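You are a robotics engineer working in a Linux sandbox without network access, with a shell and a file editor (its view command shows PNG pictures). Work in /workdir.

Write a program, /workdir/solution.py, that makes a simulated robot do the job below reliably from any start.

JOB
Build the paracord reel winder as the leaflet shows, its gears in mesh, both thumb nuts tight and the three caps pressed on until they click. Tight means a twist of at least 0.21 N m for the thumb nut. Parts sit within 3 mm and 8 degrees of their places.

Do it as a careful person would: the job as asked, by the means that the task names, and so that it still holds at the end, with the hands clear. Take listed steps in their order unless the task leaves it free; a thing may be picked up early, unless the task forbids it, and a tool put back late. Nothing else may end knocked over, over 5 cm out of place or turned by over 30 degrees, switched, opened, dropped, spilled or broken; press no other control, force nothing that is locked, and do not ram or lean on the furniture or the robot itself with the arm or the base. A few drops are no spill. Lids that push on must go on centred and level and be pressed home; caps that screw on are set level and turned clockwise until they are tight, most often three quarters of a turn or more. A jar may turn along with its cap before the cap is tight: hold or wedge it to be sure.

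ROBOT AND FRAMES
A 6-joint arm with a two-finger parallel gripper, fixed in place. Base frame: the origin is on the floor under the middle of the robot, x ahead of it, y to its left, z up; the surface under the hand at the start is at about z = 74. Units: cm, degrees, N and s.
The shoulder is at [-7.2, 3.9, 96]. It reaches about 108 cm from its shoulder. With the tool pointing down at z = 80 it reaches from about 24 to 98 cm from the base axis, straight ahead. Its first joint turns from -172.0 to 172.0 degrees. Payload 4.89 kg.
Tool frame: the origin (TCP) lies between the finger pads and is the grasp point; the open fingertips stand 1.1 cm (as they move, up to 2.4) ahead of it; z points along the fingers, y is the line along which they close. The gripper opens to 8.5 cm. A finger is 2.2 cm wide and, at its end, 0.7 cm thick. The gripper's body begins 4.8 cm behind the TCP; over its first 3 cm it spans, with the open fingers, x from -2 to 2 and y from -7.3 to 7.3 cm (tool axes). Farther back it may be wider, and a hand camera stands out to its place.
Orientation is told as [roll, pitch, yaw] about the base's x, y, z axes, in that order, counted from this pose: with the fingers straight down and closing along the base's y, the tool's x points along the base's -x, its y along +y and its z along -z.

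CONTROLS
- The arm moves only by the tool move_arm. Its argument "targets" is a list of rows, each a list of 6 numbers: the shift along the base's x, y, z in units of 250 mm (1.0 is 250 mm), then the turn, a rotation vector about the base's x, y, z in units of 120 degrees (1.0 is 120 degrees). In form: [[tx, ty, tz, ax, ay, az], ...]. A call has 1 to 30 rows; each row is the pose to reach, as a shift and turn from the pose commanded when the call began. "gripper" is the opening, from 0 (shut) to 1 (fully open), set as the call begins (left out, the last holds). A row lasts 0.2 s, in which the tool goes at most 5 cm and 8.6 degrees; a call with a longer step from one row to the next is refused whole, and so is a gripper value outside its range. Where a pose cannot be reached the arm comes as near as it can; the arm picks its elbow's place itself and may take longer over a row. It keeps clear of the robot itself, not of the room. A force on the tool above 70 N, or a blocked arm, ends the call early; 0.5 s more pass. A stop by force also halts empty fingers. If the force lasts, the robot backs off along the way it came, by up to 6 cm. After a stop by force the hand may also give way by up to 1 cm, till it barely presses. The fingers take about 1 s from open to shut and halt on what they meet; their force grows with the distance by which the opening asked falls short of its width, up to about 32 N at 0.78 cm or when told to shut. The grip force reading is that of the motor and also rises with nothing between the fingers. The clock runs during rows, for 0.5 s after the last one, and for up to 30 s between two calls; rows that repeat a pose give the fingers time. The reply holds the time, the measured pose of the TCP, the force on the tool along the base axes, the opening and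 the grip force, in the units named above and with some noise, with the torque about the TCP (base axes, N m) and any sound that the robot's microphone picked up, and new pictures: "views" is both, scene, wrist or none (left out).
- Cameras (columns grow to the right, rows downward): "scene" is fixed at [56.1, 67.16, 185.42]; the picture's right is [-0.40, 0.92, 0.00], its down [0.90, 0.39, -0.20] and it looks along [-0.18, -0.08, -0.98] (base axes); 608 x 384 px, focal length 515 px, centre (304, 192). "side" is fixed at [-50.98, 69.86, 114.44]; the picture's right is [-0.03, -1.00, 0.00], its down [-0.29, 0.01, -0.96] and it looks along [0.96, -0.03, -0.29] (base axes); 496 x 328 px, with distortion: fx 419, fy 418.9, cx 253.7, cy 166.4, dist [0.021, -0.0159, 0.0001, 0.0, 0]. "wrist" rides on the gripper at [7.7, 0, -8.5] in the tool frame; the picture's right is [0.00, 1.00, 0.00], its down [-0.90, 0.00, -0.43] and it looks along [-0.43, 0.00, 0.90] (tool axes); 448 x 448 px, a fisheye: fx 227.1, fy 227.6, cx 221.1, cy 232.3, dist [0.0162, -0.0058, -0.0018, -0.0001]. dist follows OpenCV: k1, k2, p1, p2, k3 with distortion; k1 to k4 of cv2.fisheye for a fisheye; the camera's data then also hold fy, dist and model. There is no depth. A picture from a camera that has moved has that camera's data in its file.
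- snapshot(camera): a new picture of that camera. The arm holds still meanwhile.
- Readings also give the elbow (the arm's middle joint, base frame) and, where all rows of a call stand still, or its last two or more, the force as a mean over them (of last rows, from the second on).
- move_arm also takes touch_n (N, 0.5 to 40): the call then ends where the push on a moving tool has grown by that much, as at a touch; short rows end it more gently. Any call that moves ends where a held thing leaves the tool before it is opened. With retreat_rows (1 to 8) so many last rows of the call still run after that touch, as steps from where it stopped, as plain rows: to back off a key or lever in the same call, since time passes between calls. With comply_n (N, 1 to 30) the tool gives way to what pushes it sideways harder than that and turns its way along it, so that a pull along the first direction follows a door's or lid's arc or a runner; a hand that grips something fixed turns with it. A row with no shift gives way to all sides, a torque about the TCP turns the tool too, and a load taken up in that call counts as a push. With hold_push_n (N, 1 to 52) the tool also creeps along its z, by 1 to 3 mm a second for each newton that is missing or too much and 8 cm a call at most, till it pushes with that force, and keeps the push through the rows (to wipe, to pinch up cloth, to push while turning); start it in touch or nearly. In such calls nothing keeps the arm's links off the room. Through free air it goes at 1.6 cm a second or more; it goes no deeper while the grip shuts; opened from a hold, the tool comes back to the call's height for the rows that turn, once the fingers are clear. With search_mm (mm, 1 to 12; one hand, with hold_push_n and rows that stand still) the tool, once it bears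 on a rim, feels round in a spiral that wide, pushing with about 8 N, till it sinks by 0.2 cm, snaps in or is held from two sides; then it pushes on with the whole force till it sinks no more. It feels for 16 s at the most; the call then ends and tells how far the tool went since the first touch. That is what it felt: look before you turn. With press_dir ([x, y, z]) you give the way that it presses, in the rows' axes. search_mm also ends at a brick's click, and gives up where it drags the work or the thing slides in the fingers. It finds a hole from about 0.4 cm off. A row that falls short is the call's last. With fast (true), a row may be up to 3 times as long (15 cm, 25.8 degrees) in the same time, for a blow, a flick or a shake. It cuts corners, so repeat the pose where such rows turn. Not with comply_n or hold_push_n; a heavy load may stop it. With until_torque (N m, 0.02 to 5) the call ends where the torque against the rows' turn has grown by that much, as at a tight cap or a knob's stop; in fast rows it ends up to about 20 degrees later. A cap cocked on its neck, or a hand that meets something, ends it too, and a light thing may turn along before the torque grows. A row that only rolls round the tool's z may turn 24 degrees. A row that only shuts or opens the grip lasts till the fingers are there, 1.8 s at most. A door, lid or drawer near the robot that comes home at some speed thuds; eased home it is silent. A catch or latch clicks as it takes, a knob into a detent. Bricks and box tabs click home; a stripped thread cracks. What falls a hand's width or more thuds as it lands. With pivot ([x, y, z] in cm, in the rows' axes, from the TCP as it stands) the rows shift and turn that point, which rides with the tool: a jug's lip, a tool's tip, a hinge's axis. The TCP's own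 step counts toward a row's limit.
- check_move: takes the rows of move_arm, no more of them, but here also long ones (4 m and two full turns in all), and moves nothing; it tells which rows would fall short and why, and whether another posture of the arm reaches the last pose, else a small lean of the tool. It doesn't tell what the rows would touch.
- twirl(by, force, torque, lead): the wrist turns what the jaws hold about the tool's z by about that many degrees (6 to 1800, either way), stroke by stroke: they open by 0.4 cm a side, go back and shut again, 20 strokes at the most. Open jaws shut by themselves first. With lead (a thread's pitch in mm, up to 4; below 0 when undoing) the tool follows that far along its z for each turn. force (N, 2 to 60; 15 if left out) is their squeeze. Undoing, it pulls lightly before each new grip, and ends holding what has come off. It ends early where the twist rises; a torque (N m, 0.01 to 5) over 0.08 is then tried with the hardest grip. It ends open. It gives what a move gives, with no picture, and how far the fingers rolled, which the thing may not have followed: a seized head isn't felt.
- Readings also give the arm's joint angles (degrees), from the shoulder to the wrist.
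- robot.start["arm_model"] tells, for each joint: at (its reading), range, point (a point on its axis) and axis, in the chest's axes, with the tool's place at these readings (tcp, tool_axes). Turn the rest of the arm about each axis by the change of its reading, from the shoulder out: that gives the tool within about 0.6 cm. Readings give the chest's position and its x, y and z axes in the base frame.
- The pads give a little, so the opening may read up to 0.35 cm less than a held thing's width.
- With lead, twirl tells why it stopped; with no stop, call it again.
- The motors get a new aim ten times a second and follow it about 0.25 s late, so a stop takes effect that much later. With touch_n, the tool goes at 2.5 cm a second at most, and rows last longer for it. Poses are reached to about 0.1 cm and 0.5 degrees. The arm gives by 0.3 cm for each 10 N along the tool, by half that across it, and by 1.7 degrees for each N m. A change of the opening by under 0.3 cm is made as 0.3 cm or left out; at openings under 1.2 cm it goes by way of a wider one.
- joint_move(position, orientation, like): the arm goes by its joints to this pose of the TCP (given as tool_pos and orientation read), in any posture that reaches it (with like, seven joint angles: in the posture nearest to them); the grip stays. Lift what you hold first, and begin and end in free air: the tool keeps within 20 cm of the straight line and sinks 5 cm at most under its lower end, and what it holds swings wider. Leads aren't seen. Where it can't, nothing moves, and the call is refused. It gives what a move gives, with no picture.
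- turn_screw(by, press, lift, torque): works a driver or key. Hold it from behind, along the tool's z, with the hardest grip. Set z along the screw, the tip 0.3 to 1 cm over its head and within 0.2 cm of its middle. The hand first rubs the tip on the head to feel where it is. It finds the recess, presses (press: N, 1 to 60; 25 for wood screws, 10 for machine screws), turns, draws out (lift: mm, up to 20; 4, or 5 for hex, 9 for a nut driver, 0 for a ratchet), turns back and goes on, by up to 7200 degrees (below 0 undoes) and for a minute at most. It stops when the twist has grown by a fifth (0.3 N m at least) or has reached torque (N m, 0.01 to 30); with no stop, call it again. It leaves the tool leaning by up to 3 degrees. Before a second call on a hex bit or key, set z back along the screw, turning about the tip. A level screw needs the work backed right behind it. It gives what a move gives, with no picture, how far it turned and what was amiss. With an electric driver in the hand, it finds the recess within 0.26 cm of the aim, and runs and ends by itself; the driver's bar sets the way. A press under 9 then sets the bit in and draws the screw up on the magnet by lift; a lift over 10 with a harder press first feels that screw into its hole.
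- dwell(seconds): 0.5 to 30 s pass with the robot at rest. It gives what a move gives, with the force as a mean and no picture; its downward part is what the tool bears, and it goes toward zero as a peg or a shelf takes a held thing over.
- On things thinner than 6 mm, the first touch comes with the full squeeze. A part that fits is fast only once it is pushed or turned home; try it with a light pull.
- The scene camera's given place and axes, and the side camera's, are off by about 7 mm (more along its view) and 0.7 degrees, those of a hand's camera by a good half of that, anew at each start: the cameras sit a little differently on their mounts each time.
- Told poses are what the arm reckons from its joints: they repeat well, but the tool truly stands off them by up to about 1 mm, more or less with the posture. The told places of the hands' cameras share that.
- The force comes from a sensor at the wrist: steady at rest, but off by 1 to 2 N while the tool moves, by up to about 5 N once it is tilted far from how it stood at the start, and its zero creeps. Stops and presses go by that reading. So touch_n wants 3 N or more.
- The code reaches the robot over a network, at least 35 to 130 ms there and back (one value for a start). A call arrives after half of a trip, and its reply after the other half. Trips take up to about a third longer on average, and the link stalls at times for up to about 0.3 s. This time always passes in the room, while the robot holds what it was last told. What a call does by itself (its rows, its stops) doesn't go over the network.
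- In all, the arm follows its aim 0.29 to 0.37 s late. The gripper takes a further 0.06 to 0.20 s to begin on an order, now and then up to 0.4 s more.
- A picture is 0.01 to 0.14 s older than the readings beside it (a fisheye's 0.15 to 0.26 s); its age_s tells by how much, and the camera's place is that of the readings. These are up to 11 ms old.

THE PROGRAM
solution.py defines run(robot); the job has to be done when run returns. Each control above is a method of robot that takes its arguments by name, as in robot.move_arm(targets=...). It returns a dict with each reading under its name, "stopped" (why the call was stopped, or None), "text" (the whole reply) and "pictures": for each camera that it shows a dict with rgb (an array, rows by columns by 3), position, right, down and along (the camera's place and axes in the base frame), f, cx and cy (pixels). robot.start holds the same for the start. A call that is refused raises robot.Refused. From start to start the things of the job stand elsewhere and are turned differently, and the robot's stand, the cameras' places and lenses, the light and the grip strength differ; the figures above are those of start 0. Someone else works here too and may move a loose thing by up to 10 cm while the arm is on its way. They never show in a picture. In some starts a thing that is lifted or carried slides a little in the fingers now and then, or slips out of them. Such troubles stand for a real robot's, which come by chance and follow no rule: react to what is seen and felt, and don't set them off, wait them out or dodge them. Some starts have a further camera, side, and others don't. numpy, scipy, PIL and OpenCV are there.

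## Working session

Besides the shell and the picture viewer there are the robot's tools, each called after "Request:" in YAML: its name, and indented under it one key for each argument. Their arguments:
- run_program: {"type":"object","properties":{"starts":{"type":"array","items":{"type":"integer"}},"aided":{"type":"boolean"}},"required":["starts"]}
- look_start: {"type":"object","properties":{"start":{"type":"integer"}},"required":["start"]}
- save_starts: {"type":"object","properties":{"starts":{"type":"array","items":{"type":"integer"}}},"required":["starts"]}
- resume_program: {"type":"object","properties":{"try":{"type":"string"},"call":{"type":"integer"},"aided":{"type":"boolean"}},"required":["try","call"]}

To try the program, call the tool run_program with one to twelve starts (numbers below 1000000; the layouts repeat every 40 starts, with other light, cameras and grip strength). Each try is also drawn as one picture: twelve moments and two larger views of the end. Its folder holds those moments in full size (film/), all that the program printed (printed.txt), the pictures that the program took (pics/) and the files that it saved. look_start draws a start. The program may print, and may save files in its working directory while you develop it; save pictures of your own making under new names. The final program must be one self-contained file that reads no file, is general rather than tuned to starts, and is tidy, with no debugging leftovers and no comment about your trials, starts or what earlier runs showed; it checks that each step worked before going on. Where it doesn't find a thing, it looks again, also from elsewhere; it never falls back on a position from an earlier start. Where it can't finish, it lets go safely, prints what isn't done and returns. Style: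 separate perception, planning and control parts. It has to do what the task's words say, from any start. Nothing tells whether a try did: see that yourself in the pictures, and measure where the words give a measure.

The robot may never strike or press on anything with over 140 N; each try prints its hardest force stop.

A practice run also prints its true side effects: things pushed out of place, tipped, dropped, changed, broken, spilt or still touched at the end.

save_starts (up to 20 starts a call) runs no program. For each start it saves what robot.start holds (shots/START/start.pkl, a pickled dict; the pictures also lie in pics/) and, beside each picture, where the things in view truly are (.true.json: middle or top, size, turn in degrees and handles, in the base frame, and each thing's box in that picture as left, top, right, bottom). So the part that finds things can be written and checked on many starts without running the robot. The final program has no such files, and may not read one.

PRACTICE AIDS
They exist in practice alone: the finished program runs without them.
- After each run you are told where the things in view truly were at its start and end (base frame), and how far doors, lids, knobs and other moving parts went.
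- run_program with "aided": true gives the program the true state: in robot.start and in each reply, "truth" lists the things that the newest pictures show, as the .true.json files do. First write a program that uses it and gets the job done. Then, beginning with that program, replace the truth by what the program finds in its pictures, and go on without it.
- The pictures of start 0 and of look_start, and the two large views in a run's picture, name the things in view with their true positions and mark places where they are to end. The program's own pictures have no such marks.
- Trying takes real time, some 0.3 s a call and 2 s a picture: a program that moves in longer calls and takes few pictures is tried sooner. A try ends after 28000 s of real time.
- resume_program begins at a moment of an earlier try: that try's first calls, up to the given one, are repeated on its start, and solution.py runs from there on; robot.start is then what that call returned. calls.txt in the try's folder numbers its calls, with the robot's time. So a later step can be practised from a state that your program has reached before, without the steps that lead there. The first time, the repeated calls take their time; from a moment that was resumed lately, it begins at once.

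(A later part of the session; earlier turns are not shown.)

View /workdir/tmp/m167.png

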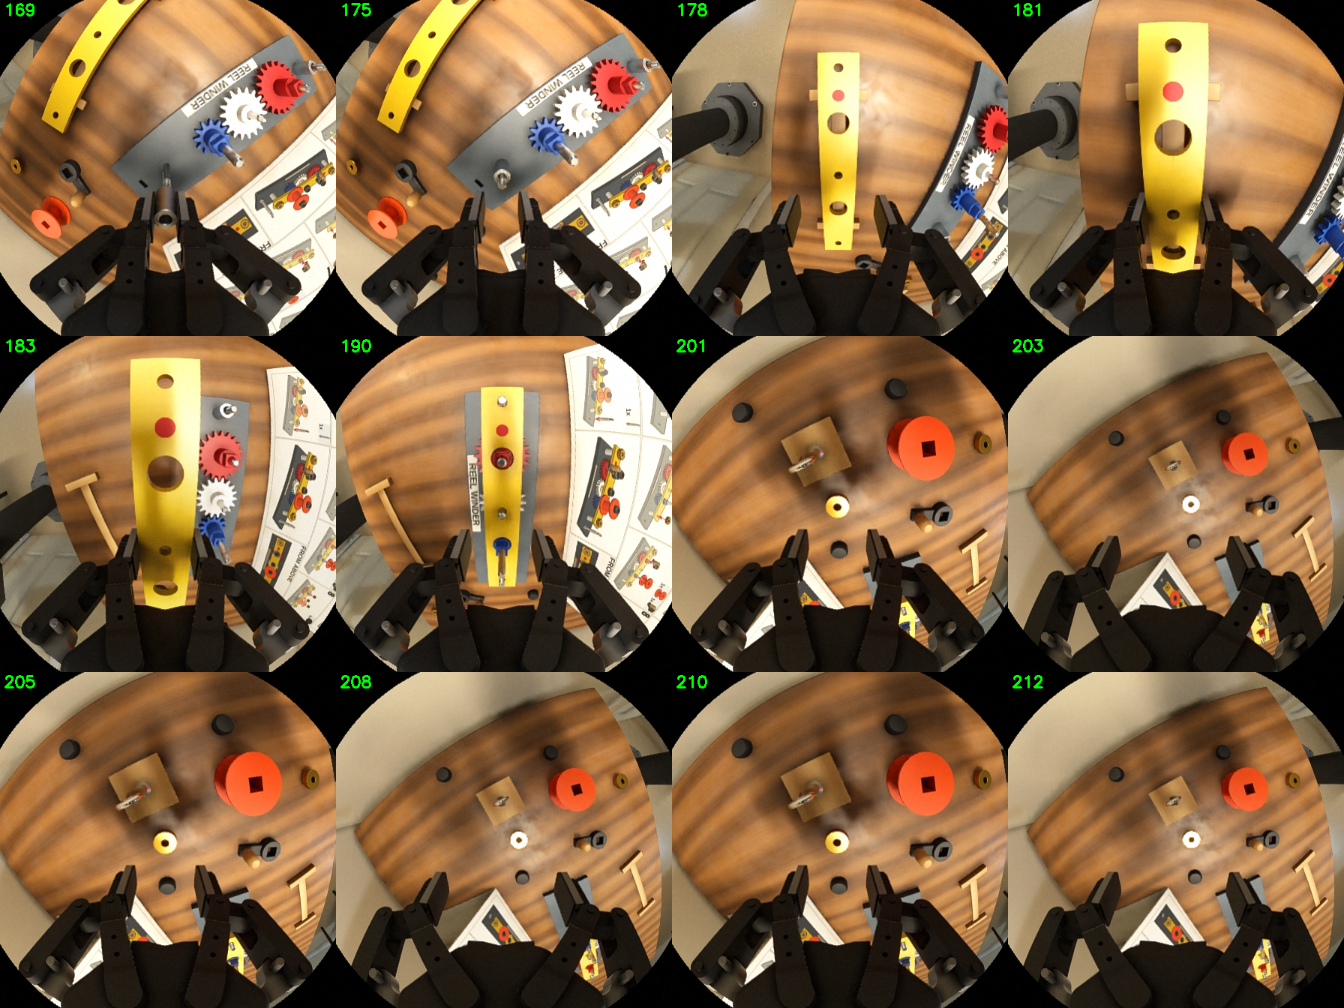

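```bash
cd /workdir && cat src/35_parts.py
```

```text
# ----------------------------------------------------------------------------------------------
# Perception: the base and the parts
# ----------------------------------------------------------------------------------------------

# Yellowness, saturation and brightness, each in units of how much the wood varies in it.
COLOUR_AXES = np.array([(-14.5, 8.2, 0.0), (3.3, 5.8, 0.0), (0.0, 0.0, 2.9)])
FAINT_LIKENESS, LEAST_LIKENESS, SURE_LIKENESS = 0.26, 0.35, 0.45
SURE_EVIDENCE, LEAST_SUPPORT = 28.0, 0.45
THREADED_DOUBT, PROPPED_DOUBT = 0.55, 1.6    # the freer a pose is, the more evidence it needs
PROP_HEIGHTS = (0.7, 1.4, 2.2)
SEARCH_ORDER = (PLATE, LARGE_GEAR, SMALL_GEAR, MIDDLE_GEAR, REEL, CRANK, GUIDE, NUT, CAP, PILLAR, BUSH)


class Scene:
    """What is known of the work place."""

    def __init__(self, table):
        self.table, self.leaflet, self.base = table, None, None
        self.loose = []      # parts on the table
        self.built = {}      # step: its part's pose on the base
        self.lost = []       # parts that have to be found again, as they were last known
        self.missing = []    # lost parts that a search has not found
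        self.stands = []     # (shape, pose) of what a part has lain on
        self.blocked = []    # poses of the tool at which it has been held up

    def lose(self, parts):
        self.loose = [part for part in self.loose if part not in parts]
        self.lost += parts

    def without(self, parts):
        """The scene as it would be without these loose parts."""
        scene = copy.copy(self)
        scene.loose = [part for part in self.loose if part not in parts]
        return scene

    def take_up(self, part):
        self.loose.remove(part)
        if part.on_stand:
            self.stands.append((part.kind.stand, part.frame))

    def raise_all(self, height):
        """Corrects the height of the table and of all that is on it."""
        self.table.frame, self.leaflet, self.base = (shifted(frame, height * UP) for frame in (self.table.frame, self.leaflet, self.base))
        for part in self.loose:
            part.frame = shifted(part.frame, height * UP)

    def assembly(self, without=None):
        """The base and what is on it, as (shape, pose) pairs."""
        base = [] if self.base is None or without is BASE else [(BASE.shape, self.base)]
        return base + [(step.kind.shape, self.base @ frame) for step, frame in self.built.items() if step is not without]

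    def things(self, without=None):
        loose = [(part.shape, part.frame) for part in self.loose if part is not without]
        return self.assembly(without) + loose + self.stands

    def screens(self, without=None):
        """All that may hide something."""
        return [(leaflet_shape(), leaflet_sheet(self.leaflet))] + self.things(without)

    def bare(self, points):
        """Which points lie over the table, but not over the leaflet or the base."""
        x, y, _ = np.moveaxis(carry(inverse(self.leaflet), points), -1, 0)
        free = (self.table.inset(points) > -0.5) & ((np.abs(x) > LEAFLET_WIDTH / 2 + 0.3) | (y < -0.3))
        x, y, _ = np.moveaxis(carry(inverse(self.base), points), -1, 0)
        return free & ((np.abs(x) > BASE_LENGTH / 2) | (np.abs(y) > BASE_WIDTH / 2))

    def wood(self, view):
        """The colour of the table in this view."""
        if view.wood is None:
            points = self.table.cells(2.0, 2.0).reshape(-1, 3)
            points = points[self.bare(points) & view.shows(points, self.screens())]
            nearest = points[np.argsort(np.linalg.norm(points - view.eye, axis=1))[:400]]
            view.wood = np.median(sample(view.colour, view.project(nearest)), 0) if len(nearest) else np.zeros(3)
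        return view.wood


def square_cells(centre, reach, step):
    return grid(*(np.arange(-reach, reach, step) + c for c in centre[:2]), centre[2])


def find_base(views, scene):
    """The base: a grey rectangle on the wood, with its white label on the -y side."""
    table = scene.table
    points = square_cells(table.frame[:3, 3] + BASE_TOP * UP, table.radius, 0.5)
    redness = mean_seen(colours_at(views, points, scene.screens()[:1]))[..., 0].astype(np.float32)
    redness[table.inset(points) < 0] = np.nan
    score, frame = best_rectangle(-redness, points[0, 0], 0.5, np.array([BASE_LENGTH, BASE_WIDTH]) / 2, 0.8)
    if score < 0.1:
        return None
    label = grid(np.arange(LABEL[0], LABEL[1], 0.25), np.arange(LABEL[2] + 0.3, LABEL[3], 0.25), BASE_TOP).reshape(-1, 3)
    frames = [shifted(turned(frame, (0, 0, turn)), -BASE_TOP * UP) for turn in (0, 180)]
    return max(frames, key=lambda option: np.nan_to_num(mean_seen(colours_at(views, carry(option, label))[..., 2].ravel())))


def fit_mount(views, base):
    """How the hand camera sits on its mount, and the base's exact pose, from views of the base."""
    def place(values, view):
        view.remount(values[3:])
        return slide(base, values)

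    values, support = align(BASE.shape, views, place, (1, 1, 3) + (0.5,) * 6, reaches=(9, 7, 5, 4, 3, 2, 1.5, 1.5))
    return values[3:], slide(base, values), support


def fit_base(views, scene):
    """The base's exact pose from close views of it, and the share of its edges found."""
    values, support = align(BASE.shape, views, lambda values, _: slide(scene.base, values), (1, 1, 3),
                            (9, 7, 5, 4, 3, 2, 1.5), scene.screens(BASE))
    return slide(scene.base, values), support


def tint_match(contrast, tints):
    """About 1 where a contrast has one of these tints, about 0 where it has none or another one."""
    contrast, tints = contrast @ COLOUR_AXES.T, tints @ COLOUR_AXES.T
    strengths = np.linalg.norm(tints, axis=1)
    amount = np.maximum(contrast @ tints.T, 0.0) / strengths ** 2
    purity = amount * strengths / (np.linalg.norm(contrast, axis=-1, keepdims=True) + 1e-6)
    return (np.tanh(2.0 * amount) * purity ** 2).max(-1)


def tint_map(views, scene, points):
    """The points' colours against the wood's, from the views that look most nearly down on them."""
    total, weights = np.zeros(points.shape), np.full(points.shape[:-1] + (1,), 1e-12)
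    bare = scene.bare(points)
    for view in views:
        way = view.eye - points
        distance = np.linalg.norm(way, axis=-1)
        seen = bare & (way[..., 2] > 0.5 * distance)
        seen[seen] = view.shows(points[seen], scene.screens()[:1] + scene.assembly())
        if seen.any():
            weight = (way[seen, 2:] / distance[seen, None]) ** 6 / distance[seen, None] ** 2
            total[seen] += weight * (sample(view.colour, view.project(points[seen])) - scene.wood(view))
            weights[seen] += weight
    return (total / weights).astype(np.float32)


def ring_mean(image, inner, outer, step):
    ticks = np.arange(-math.ceil(outer / step), math.ceil(outer / step) + 1) * step
    radius = np.hypot(*np.meshgrid(ticks, ticks))
    kernel = np.clip(np.minimum(radius - inner, outer - radius) / step + 0.5, 0.0, 1.0)
    return cv2.filter2D(image, -1, kernel / kernel.sum())


def covers(part, points, margin):
    """Which points lie over or under a loose part."""
    return part.shape.lies_over(part.frame, points - 10.0 * UP, margin)


def likely_places(kind, tints, points, known):
    """Poses at which a level map of tints may show this kind of part, the most likely first."""
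    step, (inner, outer, z) = points[0, 1, 0] - points[0, 0, 0], kind.face
    if kind.oblong:
        yellowness = np.clip(tints @ COLOUR_AXES[0] / (COLOUR_AXES[0] @ kind.tints[0]), -0.5, 1.0).astype(np.float32)
        for part in known:
            yellowness[covers(part, points, 0.6)] = 0.0
        _, frame = best_rectangle(0.25 * yellowness[::2, ::2], points[0, 0], 2 * step, np.array(kind.oblong), 0.5)
        return [] if frame is None else [shifted(frame, -z * UP)]
    rim = 1.53 if kind is CRANK else kind.radius
    contrast = ring_mean(tints, inner, outer, step) - ring_mean(tints, rim + 0.1, rim + 0.7, step)
    merit = (tint_match(contrast, kind.tints) * np.linalg.norm(contrast @ COLOUR_AXES.T, axis=-1) ** 0.5).astype(np.float32)
    peaks = (merit > 0.1) & (merit == cv2.dilate(merit, np.ones((7, 7))))
    spots = points[peaks][np.argsort(-merit[peaks])]
    for part in known:
        spots = spots[~covers(part, spots, 0.6 * rim)]
    return [pose(spot - z * UP) for spot in spots[:24]]


def face_points(part):
    """Points at which a view from above shows the part's colour."""
    if part.fallen or part.kind is GUIDE and not part.stocked:
        body = part.kind.shape.solids()[0]
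        return carry(part.frame, 0.7 * body + 0.3 * body.mean(0))
    inner, outer, z = part.kind.face
    return carry(part.frame, [radius * heading(yaw) + z * UP for radius in np.linspace(inner, outer, 3) for yaw in range(0, 360, 30)])


def best_views(part, views, screens, count=3):
    """The nearest views that show most of this part."""
    face = face_points(part)
    clear = [view for view in views if view.shows(face, screens).mean() > 0.55]
    return sorted(clear, key=lambda view: np.linalg.norm(view.eye - face[0]) + gap(view.eye, face[0]))[:count]


def edge_scores(shape, frame, views, screens, shifts=np.zeros((1, 3))):
    """How clearly the views show the shape's edges after each of these small shifts, from 0 to 1."""
    found, possible = np.zeros(len(shifts)), 1e-9
    for view in views:
        edges = edges_in_view(shape, frame, view, screens)
        if len(edges):
            pixels = view.project(carry(frame, edges[:, :3]) + shifts[:, None])
            found += view.edge_strength(pixels, outline(edges, frame, view)[1]) @ edges[:, 6]
            possible += edges[:, 6].sum()
    return found / possible


def colour_match(part, views, scene):
    tints = np.array([np.median(sample(view.colour, view.project(face_points(part))), 0) - scene.wood(view) for view in views])
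    return tint_match(tints, part.kind.tints).max()


def likeness(part, views, scene, screens):
    """How much the views look like this part, by edges and colour, from 0 to 1."""
    return edge_scores(part.shape, part.frame, views, screens)[0] * math.sqrt(colour_match(part, views, scene))


def sharp_edges(shape, frame, view, screens=()):
    """The length (px) of the edges in the view that this pose fits sharply; it can be compared between poses."""
    edges = edges_in_view(shape, frame, view, screens)
    if not len(edges):
        return 0.0
    pixels, normals = outline(edges, frame, view)
    offset, clearness = view.nearest_edges(pixels, normals, 1.5)
    overlap = np.exp(-((pixels[:, None] - pixels) ** 2).sum(-1) / 1.5 ** 2).sum(1)
    return ((clearness * np.exp(-(offset / 0.7) ** 2) - 0.12) / overlap).sum()


def evidence(part, views, scene, screens):
    """How much speaks for this part in this pose, by edges and colour; a long part has to show more edges."""
    views = best_views(part, views, screens, 4)
    if not views:
        return 0.0
    edges = sum(sharp_edges(part.shape, part.frame, view, screens) for view in views)
    return edges * math.sqrt(colour_match(part, views, scene)) / max(1.0, part.kind.height / 3.5)


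def best_shift(part, views, screens, reach, turns=(0.0,)):
    """The part moved a little, in one of these turns, to where it fits the edges best."""
    ticks = np.arange(-reach, reach + 0.01, 0.1)
    shifts, best = grid(ticks, ticks).reshape(-1, 3), (-1.0, part.frame)
    for turn in turns:
        option = turned(part.frame, (0, 0, turn), part.middle)
        scores = edge_scores(part.shape, option, views, screens, shifts)
        if scores.max() > best[0]:
            best = scores.max(), shifted(option, shifts[scores.argmax()])
    return part.at(best[1])


def has_heading(part):
    """Whether the part looks different when it is turned about the upright."""
    return bool(part.kind.period) or 30 < tilt_of(part.frame) < 170


def fit_part(part, views, scene, screens, reach=0.5, turns=(0.0,), look_alikes=(0.0,)):
    """The part where the views show it near this pose, and its likeness there; None if they do not show the place."""
    views = best_views(part, views, screens)
    if not views:
        return None, 0.0
    screens = [screen for screen in screens if gap(screen[1][:3, 3], part.position) < 30]
    if reach > 1.5:
        part, reach = best_shift(part, views, screens, reach), 0.5
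    part = best_shift(part, views, screens, reach, turns)
    values, _ = align(part.shape, views, lambda values, _: slide(part.frame, values, part.middle),
                      (0.3, 0.3, 3.0 if has_heading(part) else 1e-3), screens=screens)
    part = best_shift(part.at(slide(part.frame, values, part.middle)), views, screens, 0.0, look_alikes)
    return part, likeness(part, views, scene, screens)


def find_parts(kinds, views, scene, centre, reach):
    """Parts of these kinds (one for each entry) that lie ready round this point and are not yet known."""
    maps, found = {}, []
    for kind in sorted(set(kinds), key=SEARCH_ORDER.index):
        level, wanted, fits = round(kind.rest + kind.face[2], 1), kinds.count(kind), []
        known, screens = scene.loose + found, scene.screens() + [(part.shape, part.frame) for part in found]
        if level not in maps:
            points = square_cells((*centre[:2], scene.table.z + level), reach, 0.2)
            maps[level] = tint_map(views, scene, points), points
        for frame in likely_places(kind, *maps[level], known):
            part, score = fit_part(Part(kind, frame, True), views, scene, screens,
                                   {REEL: 2.4, PLATE: 1.2}.get(kind, 0.5), kind.turns, kind.look_alikes)
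            if score > LEAST_LIKENESS and not any(covers(other, part.position[None], 0.5)[0] for other in known):
                if all(gap(part.position, other.position) > 1.0 for _, other in fits):
                    fits.append((score, part))
            if sum(score > SURE_LIKENESS for score, _ in fits) >= wanted:
                break
        found += [part for _, part in sorted(fits, key=lambda fit: -fit[0])[:wanted]]
    return found


def rough_scores(shape, frame, places, views, screens):
    """How well the shape's outline from above, moved from the origin to each place, fits the blurred views."""
    edges = shape.visible(1e3 * frame[2, :3])
    edges = edges[::1 + len(edges) // 60]
    found, seen = np.zeros(len(places)), np.full(len(places), 1e-9)
    for view in views:
        near = np.linalg.norm(places[:, :2] - view.eye[:2], axis=1) < 0.8 * (view.eye[2] - places[:, 2])
        near[near] = view.shows(places[near] + 0.7 * UP, screens)
        if near.any():
            normals = outline(edges, shifted(frame, places[near].mean(0)), view)[1]
            pixels = view.project((carry(frame, edges[:, :3]) + places[near, None]).astype(np.float32))
            found[near] += view.edge_strength(pixels, normals, 1.3) @ edges[:, 6] / edges[:, 6].sum()
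            seen[near] += 1
    return found / seen


def known_edges(view, scene):
    """The points at which this view shows edges of what is known."""
    return np.vstack([carry(frame, edges_in_view(shape, frame, view)[:, :3]) for shape, frame in scene.screens()])


def find_fallen(kind, places, views, scene):
    """The best evidence of a part of this kind that rests in any way at one of these places, and that part.

    The lettering of the base's label is full of edges, so only the first guesses may lie there.
    """
    screens, found = scene.screens(), [(0.0, None)]
    if not len(places):
        return found[0]
    on_label = Shape().block(*LABEL, 0.0, BASE_TOP).contains(carry(inverse(scene.base), places), 1.0)
    views = [view.ignoring(known_edges(view, scene)) for view in views]
    for tilt, rest in kind.rests():
        step = min(15, round(30 / max(kind.radius, kind.height / 2)))
        yaws = range(0, 360, step) if 0 < tilt < 180 else range(0, min(kind.period, 360) or 1, step)
        scores = np.array([rough_scores(kind.shape, upright(0, 0, 0, yaw) @ rest, places, views, screens) for yaw in yaws])
        for rank in range(5):
            turn, index = np.unravel_index((scores * (~on_label | (rank < 2))).argmax(), scores.shape)
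            near = np.linalg.norm(places - places[index], axis=1) < 1.5
            scores[np.ix_(np.abs(wrap(np.array(yaws) - yaws[turn])) < 90, near)] = 0.0
            part = Part(kind, upright(*places[index], yaws[turn]) @ rest)
            part, _ = fit_part(part, views, scene, screens, 0.3, (-step / 3, 0, step / 3) if len(yaws) > 1 else (0,),
                               (0,) if tilt else kind.look_alikes)
            if part:
                found.append((evidence(part, views, scene, screens), part))
    return max(found, key=lambda option: option[0])


def like_rests(part):
    """The resting poses that look much like this one from above: a part on its side may lie either way round."""
    if abs(tilt_of(part.frame) - 90) > 10 or part.kind.reversible or part.kind is CRANK:
        return [part.frame]
    floor = carry(part.frame, np.vstack(part.kind.shape.solids()))[:, 2].min()
    return [upright(*part.middle[:2], floor, bearing(part.frame[:3, 2]) + turn) @ rest
            for tilt, rest in part.kind.rests() if abs(tilt - 90) < 10 for turn in (0, 180)]


def propped_poses(part):
    """Poses near that of a resting part in which it lies on top of something, or with one side on it."""
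    corners = np.vstack(part.kind.shape.solids())
    for rest, prop in itertools.product(like_rests(part), PROP_HEIGHTS):
        yield shifted(rest, prop * UP)
        points = carry(rest, corners)
        for axis in (heading(yaw_of(rest) + turn) for turn in range(0, 360, 45)):
            angle = math.degrees(math.atan2(prop, 0.8 * np.ptp(points @ np.cross(UP, axis))))
            frame = turned(rest, angle * axis, part.middle)
            yield shifted(frame, (points[:, 2].min() - carry(frame, corners)[:, 2].min()) * UP)


def find_propped(part, views, scene):
    """The best evidence that a part rests near this pose, but raised or tipped by something under it, and that part."""
    screens, shape, found = scene.screens(), part.kind.shape, []
    views = [view.ignoring(known_edges(view, scene)) for view in views]

    def fitted(start):
        def place(values, _=None):
            return shifted(turned(start.frame, values[3:], start.middle), values[:3])

        return part.at(place(align(shape, views, place, (0.3, 0.3, 0.3, 5, 5, 5), (5, 3, 2, 1.5), screens)[0]))

    for start in propped_poses(part):
        option = fitted(best_shift(part.at(start), views, screens, 0.8))
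        found.append((evidence(option, views, scene, screens) / PROPPED_DOUBT, option))
    return max(found, key=lambda option: option[0])


def find_threaded(kind, seat, travel, views, scene):
    """The best evidence that a part has come down on a pin or into a slot, up to `travel` over this seat, and that part.

    A cap may also be perched on top of its pin, off the middle.
    """
    screens, found = scene.screens(), [(0.0, None)]
    turns, look_alikes = ((0,), (0,)) if kind.oblong else (kind.turns, kind.look_alikes)
    options = [(height, 0.22, THREADED_DOUBT) for height in np.arange(0.0, travel, 0.25)] + [(travel, 0.8, 1.0)] * (kind is CAP)
    for height, play, doubt in options:
        part, score = fit_part(Part(kind, shifted(seat, height * UP)), views, scene, screens, round(play / 2, 1), turns, look_alikes)
        if score > LEAST_LIKENESS and gap(part.position, seat[:3, 3]) < play:
            found.append((evidence(part, views, scene, screens) / doubt, part))
    return max(found, key=lambda option: option[0])


def is_seated(step, view, scene):
    """Whether a view shows a step's part on its seat, or a nut on top of its stud."""
    part = Part(step.kind, scene.base @ shifted(step.seat, NUT_TRAVEL * UP * (step.kind is NUT)))
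    return fit_part(part, [view], scene, scene.screens(), 0.1, (-6, 0, 6) if step.kind.period else (0,))[1] > FAINT_LIKENESS


def has_moved(part, view, scene):
    """Whether a near view shows that a loose part is no longer where it was."""
    way = view.eye - part.position
    if way[2] < gap(view.eye, part.position) or way[2] > 35:
        return False
    fitted, score = fit_part(part, [view], scene, scene.screens(part), 0.3)
    return fitted is not None and score < FAINT_LIKENESS


def assembly_edges(view, scene, screens):
    """The edges in this view of the base and of the parts that cannot turn out of place on it, in the base's frame."""
    shape = Shape()
    fixed = [(step, step.kind, seat) for step, seat in scene.built.items() if step.kind is PLATE or not step.kind.period]
    for item, kind, seat in [(BASE, BASE, pose())] + fixed:
        edges = edges_in_view(kind.shape, scene.base @ seat, view, scene.screens(item) + screens)
        shape.add(carry(seat, edges[:, :3]), edges[:, 3:6] @ seat[:3, :3].T, edges[:, 6] * (1.0 if kind is BASE else 0.4))
    return shape


def refit_base(view, scene, screens=()):
    """The base's pose as this view shows it; None if it is not within a few millimetres of where it was."""
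    shape = assembly_edges(view, scene, list(screens))

    def fitted(start):
        values, support = align(shape, [view], lambda values, _: slide(start, values), (0.3, 0.3, 0.7), (5, 3, 2, 1.5))
        return sharp_edges(shape, slide(start, values), view), support, slide(start, values)

    score, support, here = fitted(scene.base)
    shifts = grid(*2 * [np.arange(-2.0, 2.01, 0.1)]).reshape(-1, 3)
    rival, _, there = fitted(shifted(scene.base, shifts[edge_scores(shape, scene.base, [view], (), shifts).argmax()]))
    return here if support > LEAST_SUPPORT and (rival < 1.08 * score or gap(here[:3, 3], there[:3, 3]) < 0.2) else None


def fit_held(kind, held, view):
    """A held part's pose in the tool frame, taking its height for granted; None if it has slid or tipped."""
    frame, ahead = view.tool @ held, heading(yaw_of(view.tool))
    pads = carry(view.tool, (finger_reach(view.opening) - 0.7) * UP)
    spins = kind.period and kind is not GUIDE

    def fitted(shift=(0.0, 0.0, 0.0), spin=0.0, tip=0.0):
        def place(values, _=None):
            return turned(slide(shifted(frame, shift), values[:3] + spin * UP), (tip + values[3]) * view.tool[:3, 1], pads)

        values, _ = align(kind.shape, [view], place, (0.15, 0.1, 3.0 if spins else 1e-3, 5.0 if tip else 1e-3), (4, 2.5, 1.5))
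        return sharp_edges(kind.shape, place(values), view) - 0.15 * abs(spin), place(values)

    score, best = max((fitted(spin=spin) for spin in ((0, -6, 6, -12, 12) if spins else (0,))), key=lambda fit: fit[0])
    shifts = [*np.outer((-1.0, -0.7, -0.4, 0.4, 0.7, 1.0), ahead), *np.outer((-0.5, -1.0, -1.6), UP)]
    slid = [rival - 4.5 for rival, there in map(fitted, shifts) if np.linalg.norm(there[:3, 3] - best[:3, 3]) > 0.25]
    tipped = [rival - 10.0 for rival, there in (fitted(tip=tip) for tip in (-22, -11, 11, 22)) if tilt_of(inverse(best) @ there) > 9]
    return inverse(view.tool) @ best if max(slid + tipped) < 1.2 * score else None
```

```bash
cd /workdir && cat src/55_grasps.py; cat dev/lib.py; cat runs/050_start167/pics/201_wrist.json
```

```text
# ----------------------------------------------------------------------------------------------
# Planning: how to take a part and where to set it
# ----------------------------------------------------------------------------------------------

MOST_LEAN = 65
HEADROOM = 7.0       # free height that a grasp needs above it, for looking and lifting


@dataclass
class Grasp:
    """The tool's pose round a part, the part's width there, and the opening with which the hand comes down."""
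    cost: float
    tool: np.ndarray
    width: float
    opening: float = 0.0


@dataclass
class Release:
    """A part's pose where it is let go, and the opening with which the hand goes up."""
    cost: float
    frame: np.ndarray
    opening: float


@dataclass
class Move:
    """A loose part's way to its seat, or to another place on the table."""
    part: Part
    grasp: Grasp
    release: Release
    to_seat: bool


@dataclass
class Push:
    """Where the shut fingertips come down, behind a loose part or on top of it, and their way from there."""
    part: Part
    tool: np.ndarray
    way: np.ndarray
    on_top: bool


@functools.cache
def grip_on(width, tips, yaw, lean):
    """The tool's pose round the z axis at this opening, with the lowest corner of the fingertips at this height."""
    axes, angle = tool_axes(yaw, lean), math.radians(lean)
    aside = float(np.clip(1.5 * math.tan(angle), -0.7, 0.7))
    height = tips + (FINGER_HALF_WIDTH - abs(aside)) * abs(math.sin(angle))
    return pose(height * UP - axes @ (aside, 0.0, finger_reach(width)), axes)


def upright_grasps(part, fineness, places=(0.0,)):
    """The ways to take a part that stands on its foot, at these places along its x axis, with angles in steps of `fineness`."""
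    kind = part.kind
    leans, yaws = range(-MOST_LEAN + MOST_LEAN % fineness, MOST_LEAN + 1, fineness), range(0, 360, 180 if kind is PLATE else fineness)
    for x, lean, (rank, tips), yaw in itertools.product(places, leans, enumerate(kind.tips), yaws):
        tool = part.frame @ upright(x, 0, 0) @ grip_on(kind.width, tips, yaw, lean)
        yield Grasp(abs(x) + abs(lean) / 8 + 0.4 * rank + round(10 * abs(tool[2, 1]), 1), tool, kind.width)


def waist_grasps(part):
    """The ways to take a fallen part with the fingers closing level: across its axis, or from end to end."""
    kind, tilt = part.kind, tilt_of(part.frame)
    along, leans = bearing(part.frame[:3, 2]), range(-MOST_LEAN, MOST_LEAN + 1, 5)
    holds = list(itertools.product(range(0, 360, 20 if tilt > 170 else 180), kind.waists))
    if abs(tilt - 90) < 5 and not kind.period:
        holds += [(turn, (0, kind.height / 2, kind.height)) for turn in (90, 270)]
    for (turn, (x, z, width)), lean, depth in itertools.product(holds, leans, (1.0, 0.7, 0.55, 0.4, 0.3)):
        tool = upright(*carry(part.frame, (x, 0, z)), along) @ grip_on(width, -depth, turn, lean)
        yield Grasp((lean / 25) ** 2 + 3 * (1.0 - depth), tool, width)


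def laid_flat(part):
    """The bridge plate as it would lie if it were not propped up along one side; any other part as it is."""
    if part.kind is not PLATE:
        return part
    along, across = part.frame[:3, 0], heading(bearing(part.frame[:3, 0]) + 90)
    normal = np.cross(along, across)
    depth = np.abs(normal @ part.frame[:3, 1:3]) @ (PLATE_HALF[1], PLATE.height / 2)
    return part.at(pose(part.middle - depth * normal, np.column_stack([along, across, normal])))


def all_grasps(part):
    return waist_grasps(part) if part.fallen else upright_grasps(laid_flat(part), 5, part.kind.places)


def misses(shape, frame, tool, opening):
    """Whether the hand, at this opening, can go straight up and down round a thing."""
    return not shape.lies_over(frame, carry(tool, gripper_points(round(opening, 1))), 0.15).any()


def closes_freely(part, grasp):
    """Whether the fingers, closing on a part, touch it only where they are meant to."""
    points = carry(inverse(part.frame) @ grasp.tool, gripper_points(round(grasp.width + 0.3, 1)))
    return not part.kind.shape.contains(points, 0.1).any()


def plan_release(relief, kind, grasp, held, goals, rise, budget=math.inf):
    """The cheapest of these goals, (cost, pose) pairs, to which the hand can come down by `rise` with a part."""
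    best, grip = None, inverse(held)
    for cost, frame in goals:
        if cost >= budget:
            continue
        tool = frame @ grip
        cost += abs(wrap(yaw_of(tool) - yaw_of(grasp.tool))) / 600
        if cost >= budget or abs(lean_of(tool)) > MOST_LEAN + 1:
            continue
        for opening in (grasp.width + 1.0, grasp.width + 2.0)[:1 + (kind is GUIDE)]:
            total = cost + relief.descent_cost(tool, opening, rise)
            if total < budget and misses(kind.shape, frame, tool, opening):
                best, budget = Release(total, frame, opening), total
    return best


def plan_transfer(scene, part, grasps, goals_for, rise):
    """The best grasp and release for a loose part, or None; goals_for(held) lists the goals for a grasp."""
    relief, best, budget = Relief(scene, part), None, math.inf
    for grasp, (play, tightness) in itertools.product(sorted(grasps, key=lambda grasp: grasp.cost), ((2.0, 0.0), (1.0, 1.0))):
        cost, opening = grasp.cost + tightness, grasp.width + play
        if cost < budget:
            cost += relief.descent_cost(grasp.tool, opening, HEADROOM)
        if cost < budget and misses(part.shape, part.frame, grasp.tool, opening) and closes_freely(part, grasp):
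            held = inverse(grasp.tool) @ part.frame
            release = plan_release(relief, part.kind, grasp, held, goals_for(held, grasp.width), rise, budget - cost)
            if release:
                best, budget = (Grasp(cost, grasp.tool, grasp.width, opening), release), cost + release.cost
    return best


def plan_fitting(scene, part, step):
    """The best way to bring a part to its seat; a bush may be let slide down the end of its shaft.

    Of the parts that do not stand level only the cord guide goes there at once: it cannot be stood on the table first.
    """
    kind, seat, rise = part.kind, scene.base @ step.seat, step.entry + 2.0 - step.z

    def goals(fineness, tidy_cost=0.0):
        drops = (0.0, 1.0, 2.7) if kind is BUSH else (0.0,)
        listed = [(0.5 * drop, seat @ upright(0, 0, drop, turn)) for drop in drops for turn in range(0, 360, kind.period or fineness)]
        return lambda held, width: [(cost + tidy_cost * tilt_of(TOOL_DOWN @ held[:3, :3]), frame) for cost, frame in listed]

    if part.fallen and kind is GUIDE:
        return plan_transfer(scene, part, waist_grasps(part), goals(5, 0.1), rise)
    if tilt_of(part.frame) > 1.0:
        return None
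    return (plan_transfer(scene, part, upright_grasps(part, 10), goals(10), rise)
            or plan_transfer(scene, part, upright_grasps(part, 5, kind.places), goals(5), rise))


def free_spots(scene, relief, kind):
    """The places on the table with the most room round them."""
    cells = scene.table.cells(2.0, 8.0).reshape(-1, 3)
    taken = scene.table.cells(1.0).reshape(-1, 3)
    taken = taken[relief.heights(taken, FAIR) > scene.table.z + 0.1]
    room = np.array([np.linalg.norm(taken - cell, axis=1).min() for cell in cells])
    merit, spots = np.minimum(room, 11.0) - 0.05 * np.linalg.norm(cells - scene.base[:3, 3], axis=1), []
    for cell, around in zip(cells[np.argsort(-merit)], room[np.argsort(-merit)]):
        if len(spots) < 4 and around > min(kind.radius + 1.5, 6.0) and all(gap(cell, spot) > 8 for spot in spots) \
                and relief.arm_room(pose(cell + 4.0 * UP, tool_axes(bearing(cell))), 5.0) > 3.0:
            spots.append(cell)
    return spots


def resting_cost(kind, tilt):
    """A cost for letting a part go in this tilt: it should come to rest on its foot, or else nearer to that."""
    tilt = min(tilt, 180 - tilt) if kind.reversible else tilt
    costs = [abs(tilt - rest) / 12 + (rest / 9 if rank else 0.0) for rank, rest in enumerate(kind.tilts)
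             if abs(tilt - rest) <= (3.0 if rank else kind.slack)]
    return min(costs, default=math.inf)


def righting_cost(relief, spot, frame):
    """A cost for taking a part up again from this pose: if it lies on its side, the fingers have to lean towards its foot."""
    if not 60 < tilt_of(frame) < 170:
        return 0.0
    along = round(bearing(frame[:3, 2]), -1)
    return min(relief.descent_cost(pose(spot) @ grip_on(2.0, 0.4, along + turn, lean), 4.0, HEADROOM) + extra
               for turn, lean, extra in ((0, -50, 0.0), (180, 40, 2.0)))


def table_goals(relief, kind, spots, held, width):
    """Goals for setting a held part down on one of these spots."""
    corners, goals = np.vstack(kind.shape.solids()), []
    for lean in range(-MOST_LEAN, MOST_LEAN + 1, 5):
        frame = pose(axes=tool_axes(0, lean)) @ held
        cost = resting_cost(kind, tilt_of(frame))
        if cost == math.inf:
            continue
        lowest = carry(frame, corners)[:, 2].min()
        drop = max(0.0, lowest + 0.2 - (gripper_points(round(width, 1)) @ tool_axes(0, lean)[2]).min())
        frame = shifted(frame, (drop - lowest) * UP - carry(frame, kind.height / 2 * UP) * (1, 1, 0))
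        for (rank, spot), yaw in itertools.product(enumerate(spots if drop < 1.0 else ()), range(0, 360, 10 if kind is PLATE else 30)):
            goal = upright(*spot, yaw) @ frame
            if kind is not PLATE or relief.heights(carry(goal, kind.shape.edges[::4, :3]), AMPLE).max() < spot[2] + 0.1:
                goals.append((cost + (lean / 25) ** 2 + 5 * drop + 0.3 * rank + righting_cost(relief, spot, goal), goal))
    return sorted(goals, key=lambda goal: goal[0])


def plan_staging(scene, part):
    """A way to move a part to a free place, more nearly upright, from where it can be taken in a better way."""
    relief = Relief(scene)
    goals_for = functools.partial(table_goals, relief, part.kind, free_spots(scene, relief, part.kind))
    return plan_transfer(scene, part, all_grasps(part), goals_for, HEADROOM)


def sample_grasps(part, floor, count=30):
    """A few of the ways in which a part could be taken if it lay in the open at this height."""
    grasps = list(all_grasps(part))
    mixed = (grasps[index] for index in np.random.default_rng(0).permutation(len(grasps)))
    return list(itertools.islice((grasp for grasp in mixed if carry(grasp.tool, gripper_points(round(grasp.width, 1)))[:, 2].min() > floor + 0.1
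                                  and closes_freely(part, grasp) and misses(part.shape, part.frame, grasp.tool, grasp.width + 2.0)), count))


def push_ways(relief, part, body):
    """The shifts by which a part can be pushed to where it can be taken, the most promising first."""
    grasps, options = sample_grasps(laid_flat(part), body[:, 2].min()), []
    inset, overlap = min(3.0, relief.table.inset(body).min()), max(0.3, relief.lift_needed(body, BARE) + 0.05)
    for direction in map(heading, range(0, 360, 10)):
        for length in np.arange(1.0, 13.1, 0.5):
            way = length * direction
            if relief.lift_needed(body + way, BARE) > overlap or relief.table.inset(body + way).min() < inset:
                break
            if length in (2, 4, 6, 9, 13):
                free = sum(relief.descent_cost(shifted(grasp.tool, way), grasp.width + 2.0, HEADROOM) < math.inf for grasp in grasps)
                options += [(0.03 * length - math.sqrt(free / len(grasps)), way)] if free else []
    return [way for _, way in sorted(options, key=lambda option: option[0])]


def pushing_poses(relief, part, body, direction):
    """The poses in which the shut fingertips can come down behind a part, the best first."""
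    offsets, left, options = body - part.middle, np.cross(UP, direction), []
    depths = np.where(np.abs(offsets @ left) < 1.6, -offsets @ direction, -math.inf)
    behind, back = depths.max(), body[depths > depths.max() - 0.6]
    heights = [z for z in body[:, 2].min() + (0.2, 0.8, BASE_TOP + 0.2) if z < back[:, 2].max() - 0.4]
    for (rank, z), turn, lean in itertools.product(enumerate(heights), range(0, 360, 15), (0, -15, 15, -30, 30, -45)):
        grip = grip_on(0.0, 0.0, round(bearing(direction)) + turn, lean)
        fingers = carry(grip, gripper_points(0.0))
        ahead = (fingers[fingers[:, 2] < min(body[:, 2].max() - z, 2.5)] @ direction).max()
        for aside in (0.0, -0.6, 0.6) if turn % 90 == 0 else (0.0,):
            tool = shifted(grip, (*part.middle[:2], z) - (behind + ahead + 0.3) * direction + aside * left)
            cost = relief.descent_cost(tool, 0.0, HEADROOM)
            if cost < math.inf and misses(part.shape, part.frame, tool, 0.0):
                options.append((cost + rank + 3 * abs(aside) + abs(lean) / 15 + abs(wrap(turn, 90)) / 15, tool))
    return [tool for _, tool in sorted(options, key=lambda option: option[0])]


def dragging_poses(relief, part, body):
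    """The poses in which the shut fingertips can come down on top of a part, the best first."""
    options = []
    for x, yaw, lean in itertools.product(part.kind.places, range(0, 360, 15), (0, -15, 15, -30, 30)):
        point = part.middle + x * part.frame[:3, 0]
        top = body[np.linalg.norm((body - point)[:, :2], axis=1) < 1.6, 2].max()
        tool = shifted(grip_on(0.0, -0.3, yaw, lean), (*point[:2], top))
        options.append((relief.descent_cost(tool, 0.0, HEADROOM) + abs(x) / 3 + abs(lean) / 15, tool))
    return [tool for cost, tool in sorted(options, key=lambda option: option[0]) if cost < math.inf]


def plan_push(scene, part):
    """A way to push or drag a part that cannot be taken where it lies, or None; what lies under it is dragged along."""
    open_scene = scene.without([other for other in scene.loose if covers(part, other.middle[None], 0.0)[0]])
    relief, body = Relief(open_scene, part), carry(part.frame, part.shape.skin())
    tops = dragging_poses(relief, part, body)
    behind = functools.cache(lambda direction: pushing_poses(relief, part, body, heading(direction)))
    for way, on_top in itertools.product(push_ways(relief, part, body), (False, True)):
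        shares = np.linspace(1.0, 0.0, 2 + int(np.linalg.norm(way)))
        for tool in tops if on_top else behind(round(bearing(way))):
            tried = any(np.linalg.norm(tool[:3, 3] - other[:3, 3]) < 0.8 for other in scene.blocked)
            if not tried and all(relief.descent_cost(shifted(tool, share * way), 0.0, HEADROOM) < math.inf for share in shares):
                return Push(part, tool, way, on_top)
    return None


def plan_move(scene, step):
    """The next move for a step: a part to its seat, else that part to a better place, else its neighbour out of the way."""
    parts = [part for part in scene.loose if part.kind is step.kind]
    parts = [part for part in parts if not part.stocked] or parts
    for to_seat in (True, False):
        plans = [(part, plan_fitting(scene, part, step) if to_seat else plan_staging(scene, part)) for part in parts]
        moves = [Move(part, *plan, to_seat) for part, plan in plans if plan]
        if moves:
            return min(moves, key=lambda move: move.grasp.cost + move.release.cost)
    for part in parts:
        if not part.on_stand and (push := plan_push(scene, part)):
            return push
    for part in parts:
        cleared = scene
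        for other in sorted(scene.loose, key=lambda other: gap(other.middle, part.middle))[1:5]:
            cleared = cleared.without([other])
            if (plan_staging(cleared, part) or not part.on_stand and plan_push(cleared, part)) and (plan := plan_staging(scene, other)):
                return Move(other, *plan, False)
    return None


def plan_setting_down(scene, kind, grasp, held):
    """Where to set the part in the hand down on the table."""
    relief = Relief(scene)
    goals = table_goals(relief, kind, free_spots(scene, relief, kind), held, grasp.width)
    return plan_release(relief, kind, grasp, held, goals, HEADROOM)


def landing_places(scene, centre, reach):
    """The points round this one at which a part can lie: on the table, or on the broad top of something."""
    relief = Relief(scene)
    places = square_cells(centre, reach, 0.3).reshape(-1, 3)
    places[:, 2] = relief.heights(places, BARE)
    around = np.array([relief.heights(places + 1.8 * heading(yaw), BARE) for yaw in range(0, 360, 30)])
    return places[((np.abs(around - places[:, 2]) < 0.02).mean(0) > 0.4) & (scene.table.inset(places) > 0)]


def plan_sightings(scene, tool, opening, wide):
    """Poses at and beside this one from which to look at the base, past a held part that may be wide."""
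    relief = Relief(scene)
    beside = [shifted(tool, side * scene.base[:3, 1] + UP) for side in (-7.0, 7.0)]
    beside = sorted((look for look in beside if relief.arm_room(look, opening) > 1.0), key=lambda look: gap(look[:3, 3], SHOULDER))
    return beside if wide else [tool] + beside


def plan_twirl(scene, step):
    """The upright grip on a nut from which the hand has the most room for a quarter turn back."""
    seat = scene.base @ step.seat
    relief = Relief(scene, step)
    costs = [relief.descent_cost(seat @ grip_on(NUT.width, NUT.tips[0], yaw, 0), NUT.width + 1.0, 5.0) for yaw in range(0, 360, 5)]
    swept = [np.roll(costs, 1 - index)[:21] for index in range(len(costs))]
    index = int(np.argmin([cost.max() + cost.mean() for cost in swept]))
    return grip_on(NUT.width, NUT.tips[0], 5 * index, 0) if np.isfinite(swept[index].max()) else None


def plan_press(scene, point, swing=0):
    """The pose in which the shut fingertips, upright, rest on this point and can turn clockwise by `swing`.

    Unless they are to turn, they may stand a little aside for more room.
    """
    relief, options = Relief(scene), []
    for aside in (0.0,) if swing else (0.0, 0.5, -0.5):
        tools = [pose(point + finger_reach(0.0) * UP, tool_axes(yaw)) @ pose((aside, 0, 0)) for yaw in range(0, 360, 10)]
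        costs = np.array([relief.descent_cost(shifted(tool, 0.4 * UP), 0.0, 4.0) for tool in tools])
        costs = np.max([np.roll(costs, turn // 10) for turn in range(0, swing + 1, 10)], 0)
        options.append((costs.min() + 2 * abs(aside), tools[int(costs.argmin())]))
    cost, tool = min(options, key=lambda option: option[0])
    return tool if cost < math.inf else None
import glob,json,pickle,sys,os
sys.path.insert(0,'/workdir/tmp')
from mont import mont
_src=''.join(open(f).read()+'\n\n' for f in sorted(glob.glob('/workdir/src/*.py')))
open('/workdir/tmp/_all.py','w').write(_src)
exec(compile(_src,'/workdir/tmp/_all.py','exec'))
np.set_printoptions(precision=3,suppress=True,linewidth=160)
CAM_IN_TOOL=pose([7.687,0,-8.4],np.array([[0,1,0],[-0.9028,0,-0.4301],[-0.4301,0,0.9028]]).T)
def V(png,mount=np.zeros(6),opening=8.5):
    p=json.load(open(png[:-4]+'.json')); p['rgb']=cv2.imread(png)[...,::-1]
    v=View(p,None,opening,mount)
    if 'wrist' in png: v.tool=v.told@inverse(CAM_IN_TOOL)
    return v
def draw(view,items,centre=None,size=60,zoom=6,lab='',screens=()):
    c=view.project(np.array(centre,float)) if centre is not None else view.centre
    x0,y0=c[0]-size,c[1]-size
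    M=np.array([[zoom,0,-x0*zoom],[0,zoom,-y0*zoom]])
    im=cv2.warpAffine(np.ascontiguousarray(view.rgb[...,::-1]),M,(int(2*size*zoom),)*2,flags=cv2.INTER_CUBIC)
    im=(255*(im/255.)**0.7).astype(np.uint8)
    for shape,fr in items:
        e=edges_in_view(shape,fr,view,screens)
        if len(e)==0: continue
        for p in view.project(carry(fr,e[:,:3])):
            cv2.circle(im,(int((p[0]-x0)*zoom*4),int((p[1]-y0)*zoom*4)),4,(0,255,0),-1,cv2.LINE_AA,2)
    cv2.putText(im,lab,(4,14),0,0.45,(0,255,255))
    return im
def REC(run):
    "-> scene view, truth dict list, [(tag, View)]"
    sc,tr,rec=pickle.load(open(f'/workdir/runs/{run}/rec.pkl','rb'))
    T={}
    for l in [tr]+[r[4] or [] for r in rec]:
        for t in l: T[(t['name'],tuple(t['centre']))]=t
    return View(sc),list(T.values()),[(r[0],View(r[1],r[2],r[3])) for r in rec]
def SITE(run):
    "calibrated survey: table, leaflet, base, views, truth"
    sc,T,vs=REC(run); W=[v for _,v in vs]; f=f'/workdir/runs/{run}/site.pkl'
    if not os.path.exists(f):
        table=find_table([sc],sc.on_level(sc.centre,74)); L=find_leaflet(W[:2],table); scr=[(leaflet_shape(),leaflet_sheet(L))]
        m,B,_=calibrate(W[10:],find_base(W[:10],table,scr))
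        for v in W: v.remount(m)
        table=refine_table(table,W[:10]); pickle.dump((table.frame,table.half,L,B,m),open(f,'wb'))
    fr,h,L,B,m=pickle.load(open(f,'rb'))
    for v in W: v.remount(m)
    return Table(fr,h),L,B,W,T
NAMES={'shaft bush':BUSH,'large gear':LARGE_GEAR,'middle gear':MIDDLE_GEAR,'small gear':SMALL_GEAR,'pillar':PILLAR,'bridge plate':PLATE,'crank':CRANK,'winder reel':REEL,'cord guide':GUIDE,'shaft cap':CAP,'thumb nut':NUT,'winder base':BASE}
def true_part(t):
    k=NAMES[t['name']]; fr=upright(*t['centre'][:2],74+k.rest,t['yaw'])
    return Part(k,fr@upright(1.53,0,0) if k is CRANK else fr,True)
KN={k.name:k for k in SEARCH_ORDER}
def RUN(run):
    "-> list of (record, View, Scene) of a job run"
    out=[]
    for r in pickle.load(open(f'/workdir/runs/{run}/rec.pkl','rb')):
        sc=Scene(Table(*r['table'])); sc.leaflet=r['leaflet']; sc.base=r['base']; sc.loose=[Part(KN[n],f) for n,f in r['loose']]; sc.built={STEPS[i]:f for i,f in r['built']}
        for p in sc.loose: p.stocked=not p.fallen and abs(p.frame[2,3]-74-p.kind.rest)<0.25
        for d,b,f in r.get('rests',()): s=Shape(); s.drums=d; s.blocks=b; sc.stands.append((s,f))
        out.append((r,View(r['pic'],r['tool'],r['opening'],r['mount']),sc))
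    return out
def TRUTH(run):
    "true parts at the start, from the aided records (first sighting of each)"
    T=[]
    for r in pickle.load(open(f'/workdir/runs/{run}/rec.pkl','rb')):
        if r['caller']!='look_at': break
        for t in r['truth'] or []:
            if t['name'] in NAMES and not any(u['name']==t['name'] and gap(u['centre'],t['centre'])<1 for u in T): T.append(t)
    return [true_part(t) for t in T]
def SURVEY(run):
    "-> calibrated survey views, empty scene, parts found in the run"
    R=RUN(run); n=next(i for i,(r,_,_) in enumerate(R) if r['loose']); W=[v for _,v,_ in R[:n]]
    for v in W: v.remount(R[n][0]['mount'])
    sc=R[n][2]; found=sc.loose; sc.loose=[]; return W,sc,found
def MK(r): return View(r['pic'],r['tool'],r['opening'],r['mount'])
def SC(r):
    sc=Scene(Table(*r['table'])); sc.leaflet=r['leaflet']; sc.base=r['base']; sc.loose=[Part(KN[n],f) for n,f in r['loose']]; sc.built={STEPS[i]:f for i,f in r['built']}
    for p in sc.loose: p.stocked=not p.fallen and abs(p.frame[2,3]-74-p.kind.rest)<0.25
    for d,b,f in r.get('rests',()): s=Shape(); s.drums=d; s.blocks=b; sc.stands.append((s,f))
    return sc
def show(p): return '%s%s/%.0f/t%.0f'%(p.kind.name,p.frame[:3,3].round(2),yaw_of(p.frame),tilt_of(p.frame)) if p else 'None'
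{"position": [72.6, 43.03, 91.98], "right": [-0.9388, -0.3444, 0.0009], "down": [-0.3109, 0.8485, 0.4283], "along": [-0.1482, 0.4017, -0.9037], "f": 227.1, "cx": 221.1, "cy": 232.3, "fy": 227.6, "dist": [0.0162, -0.0058, -0.0018, -0.0001], "model": "fisheye", "age_s": 0.213}
```

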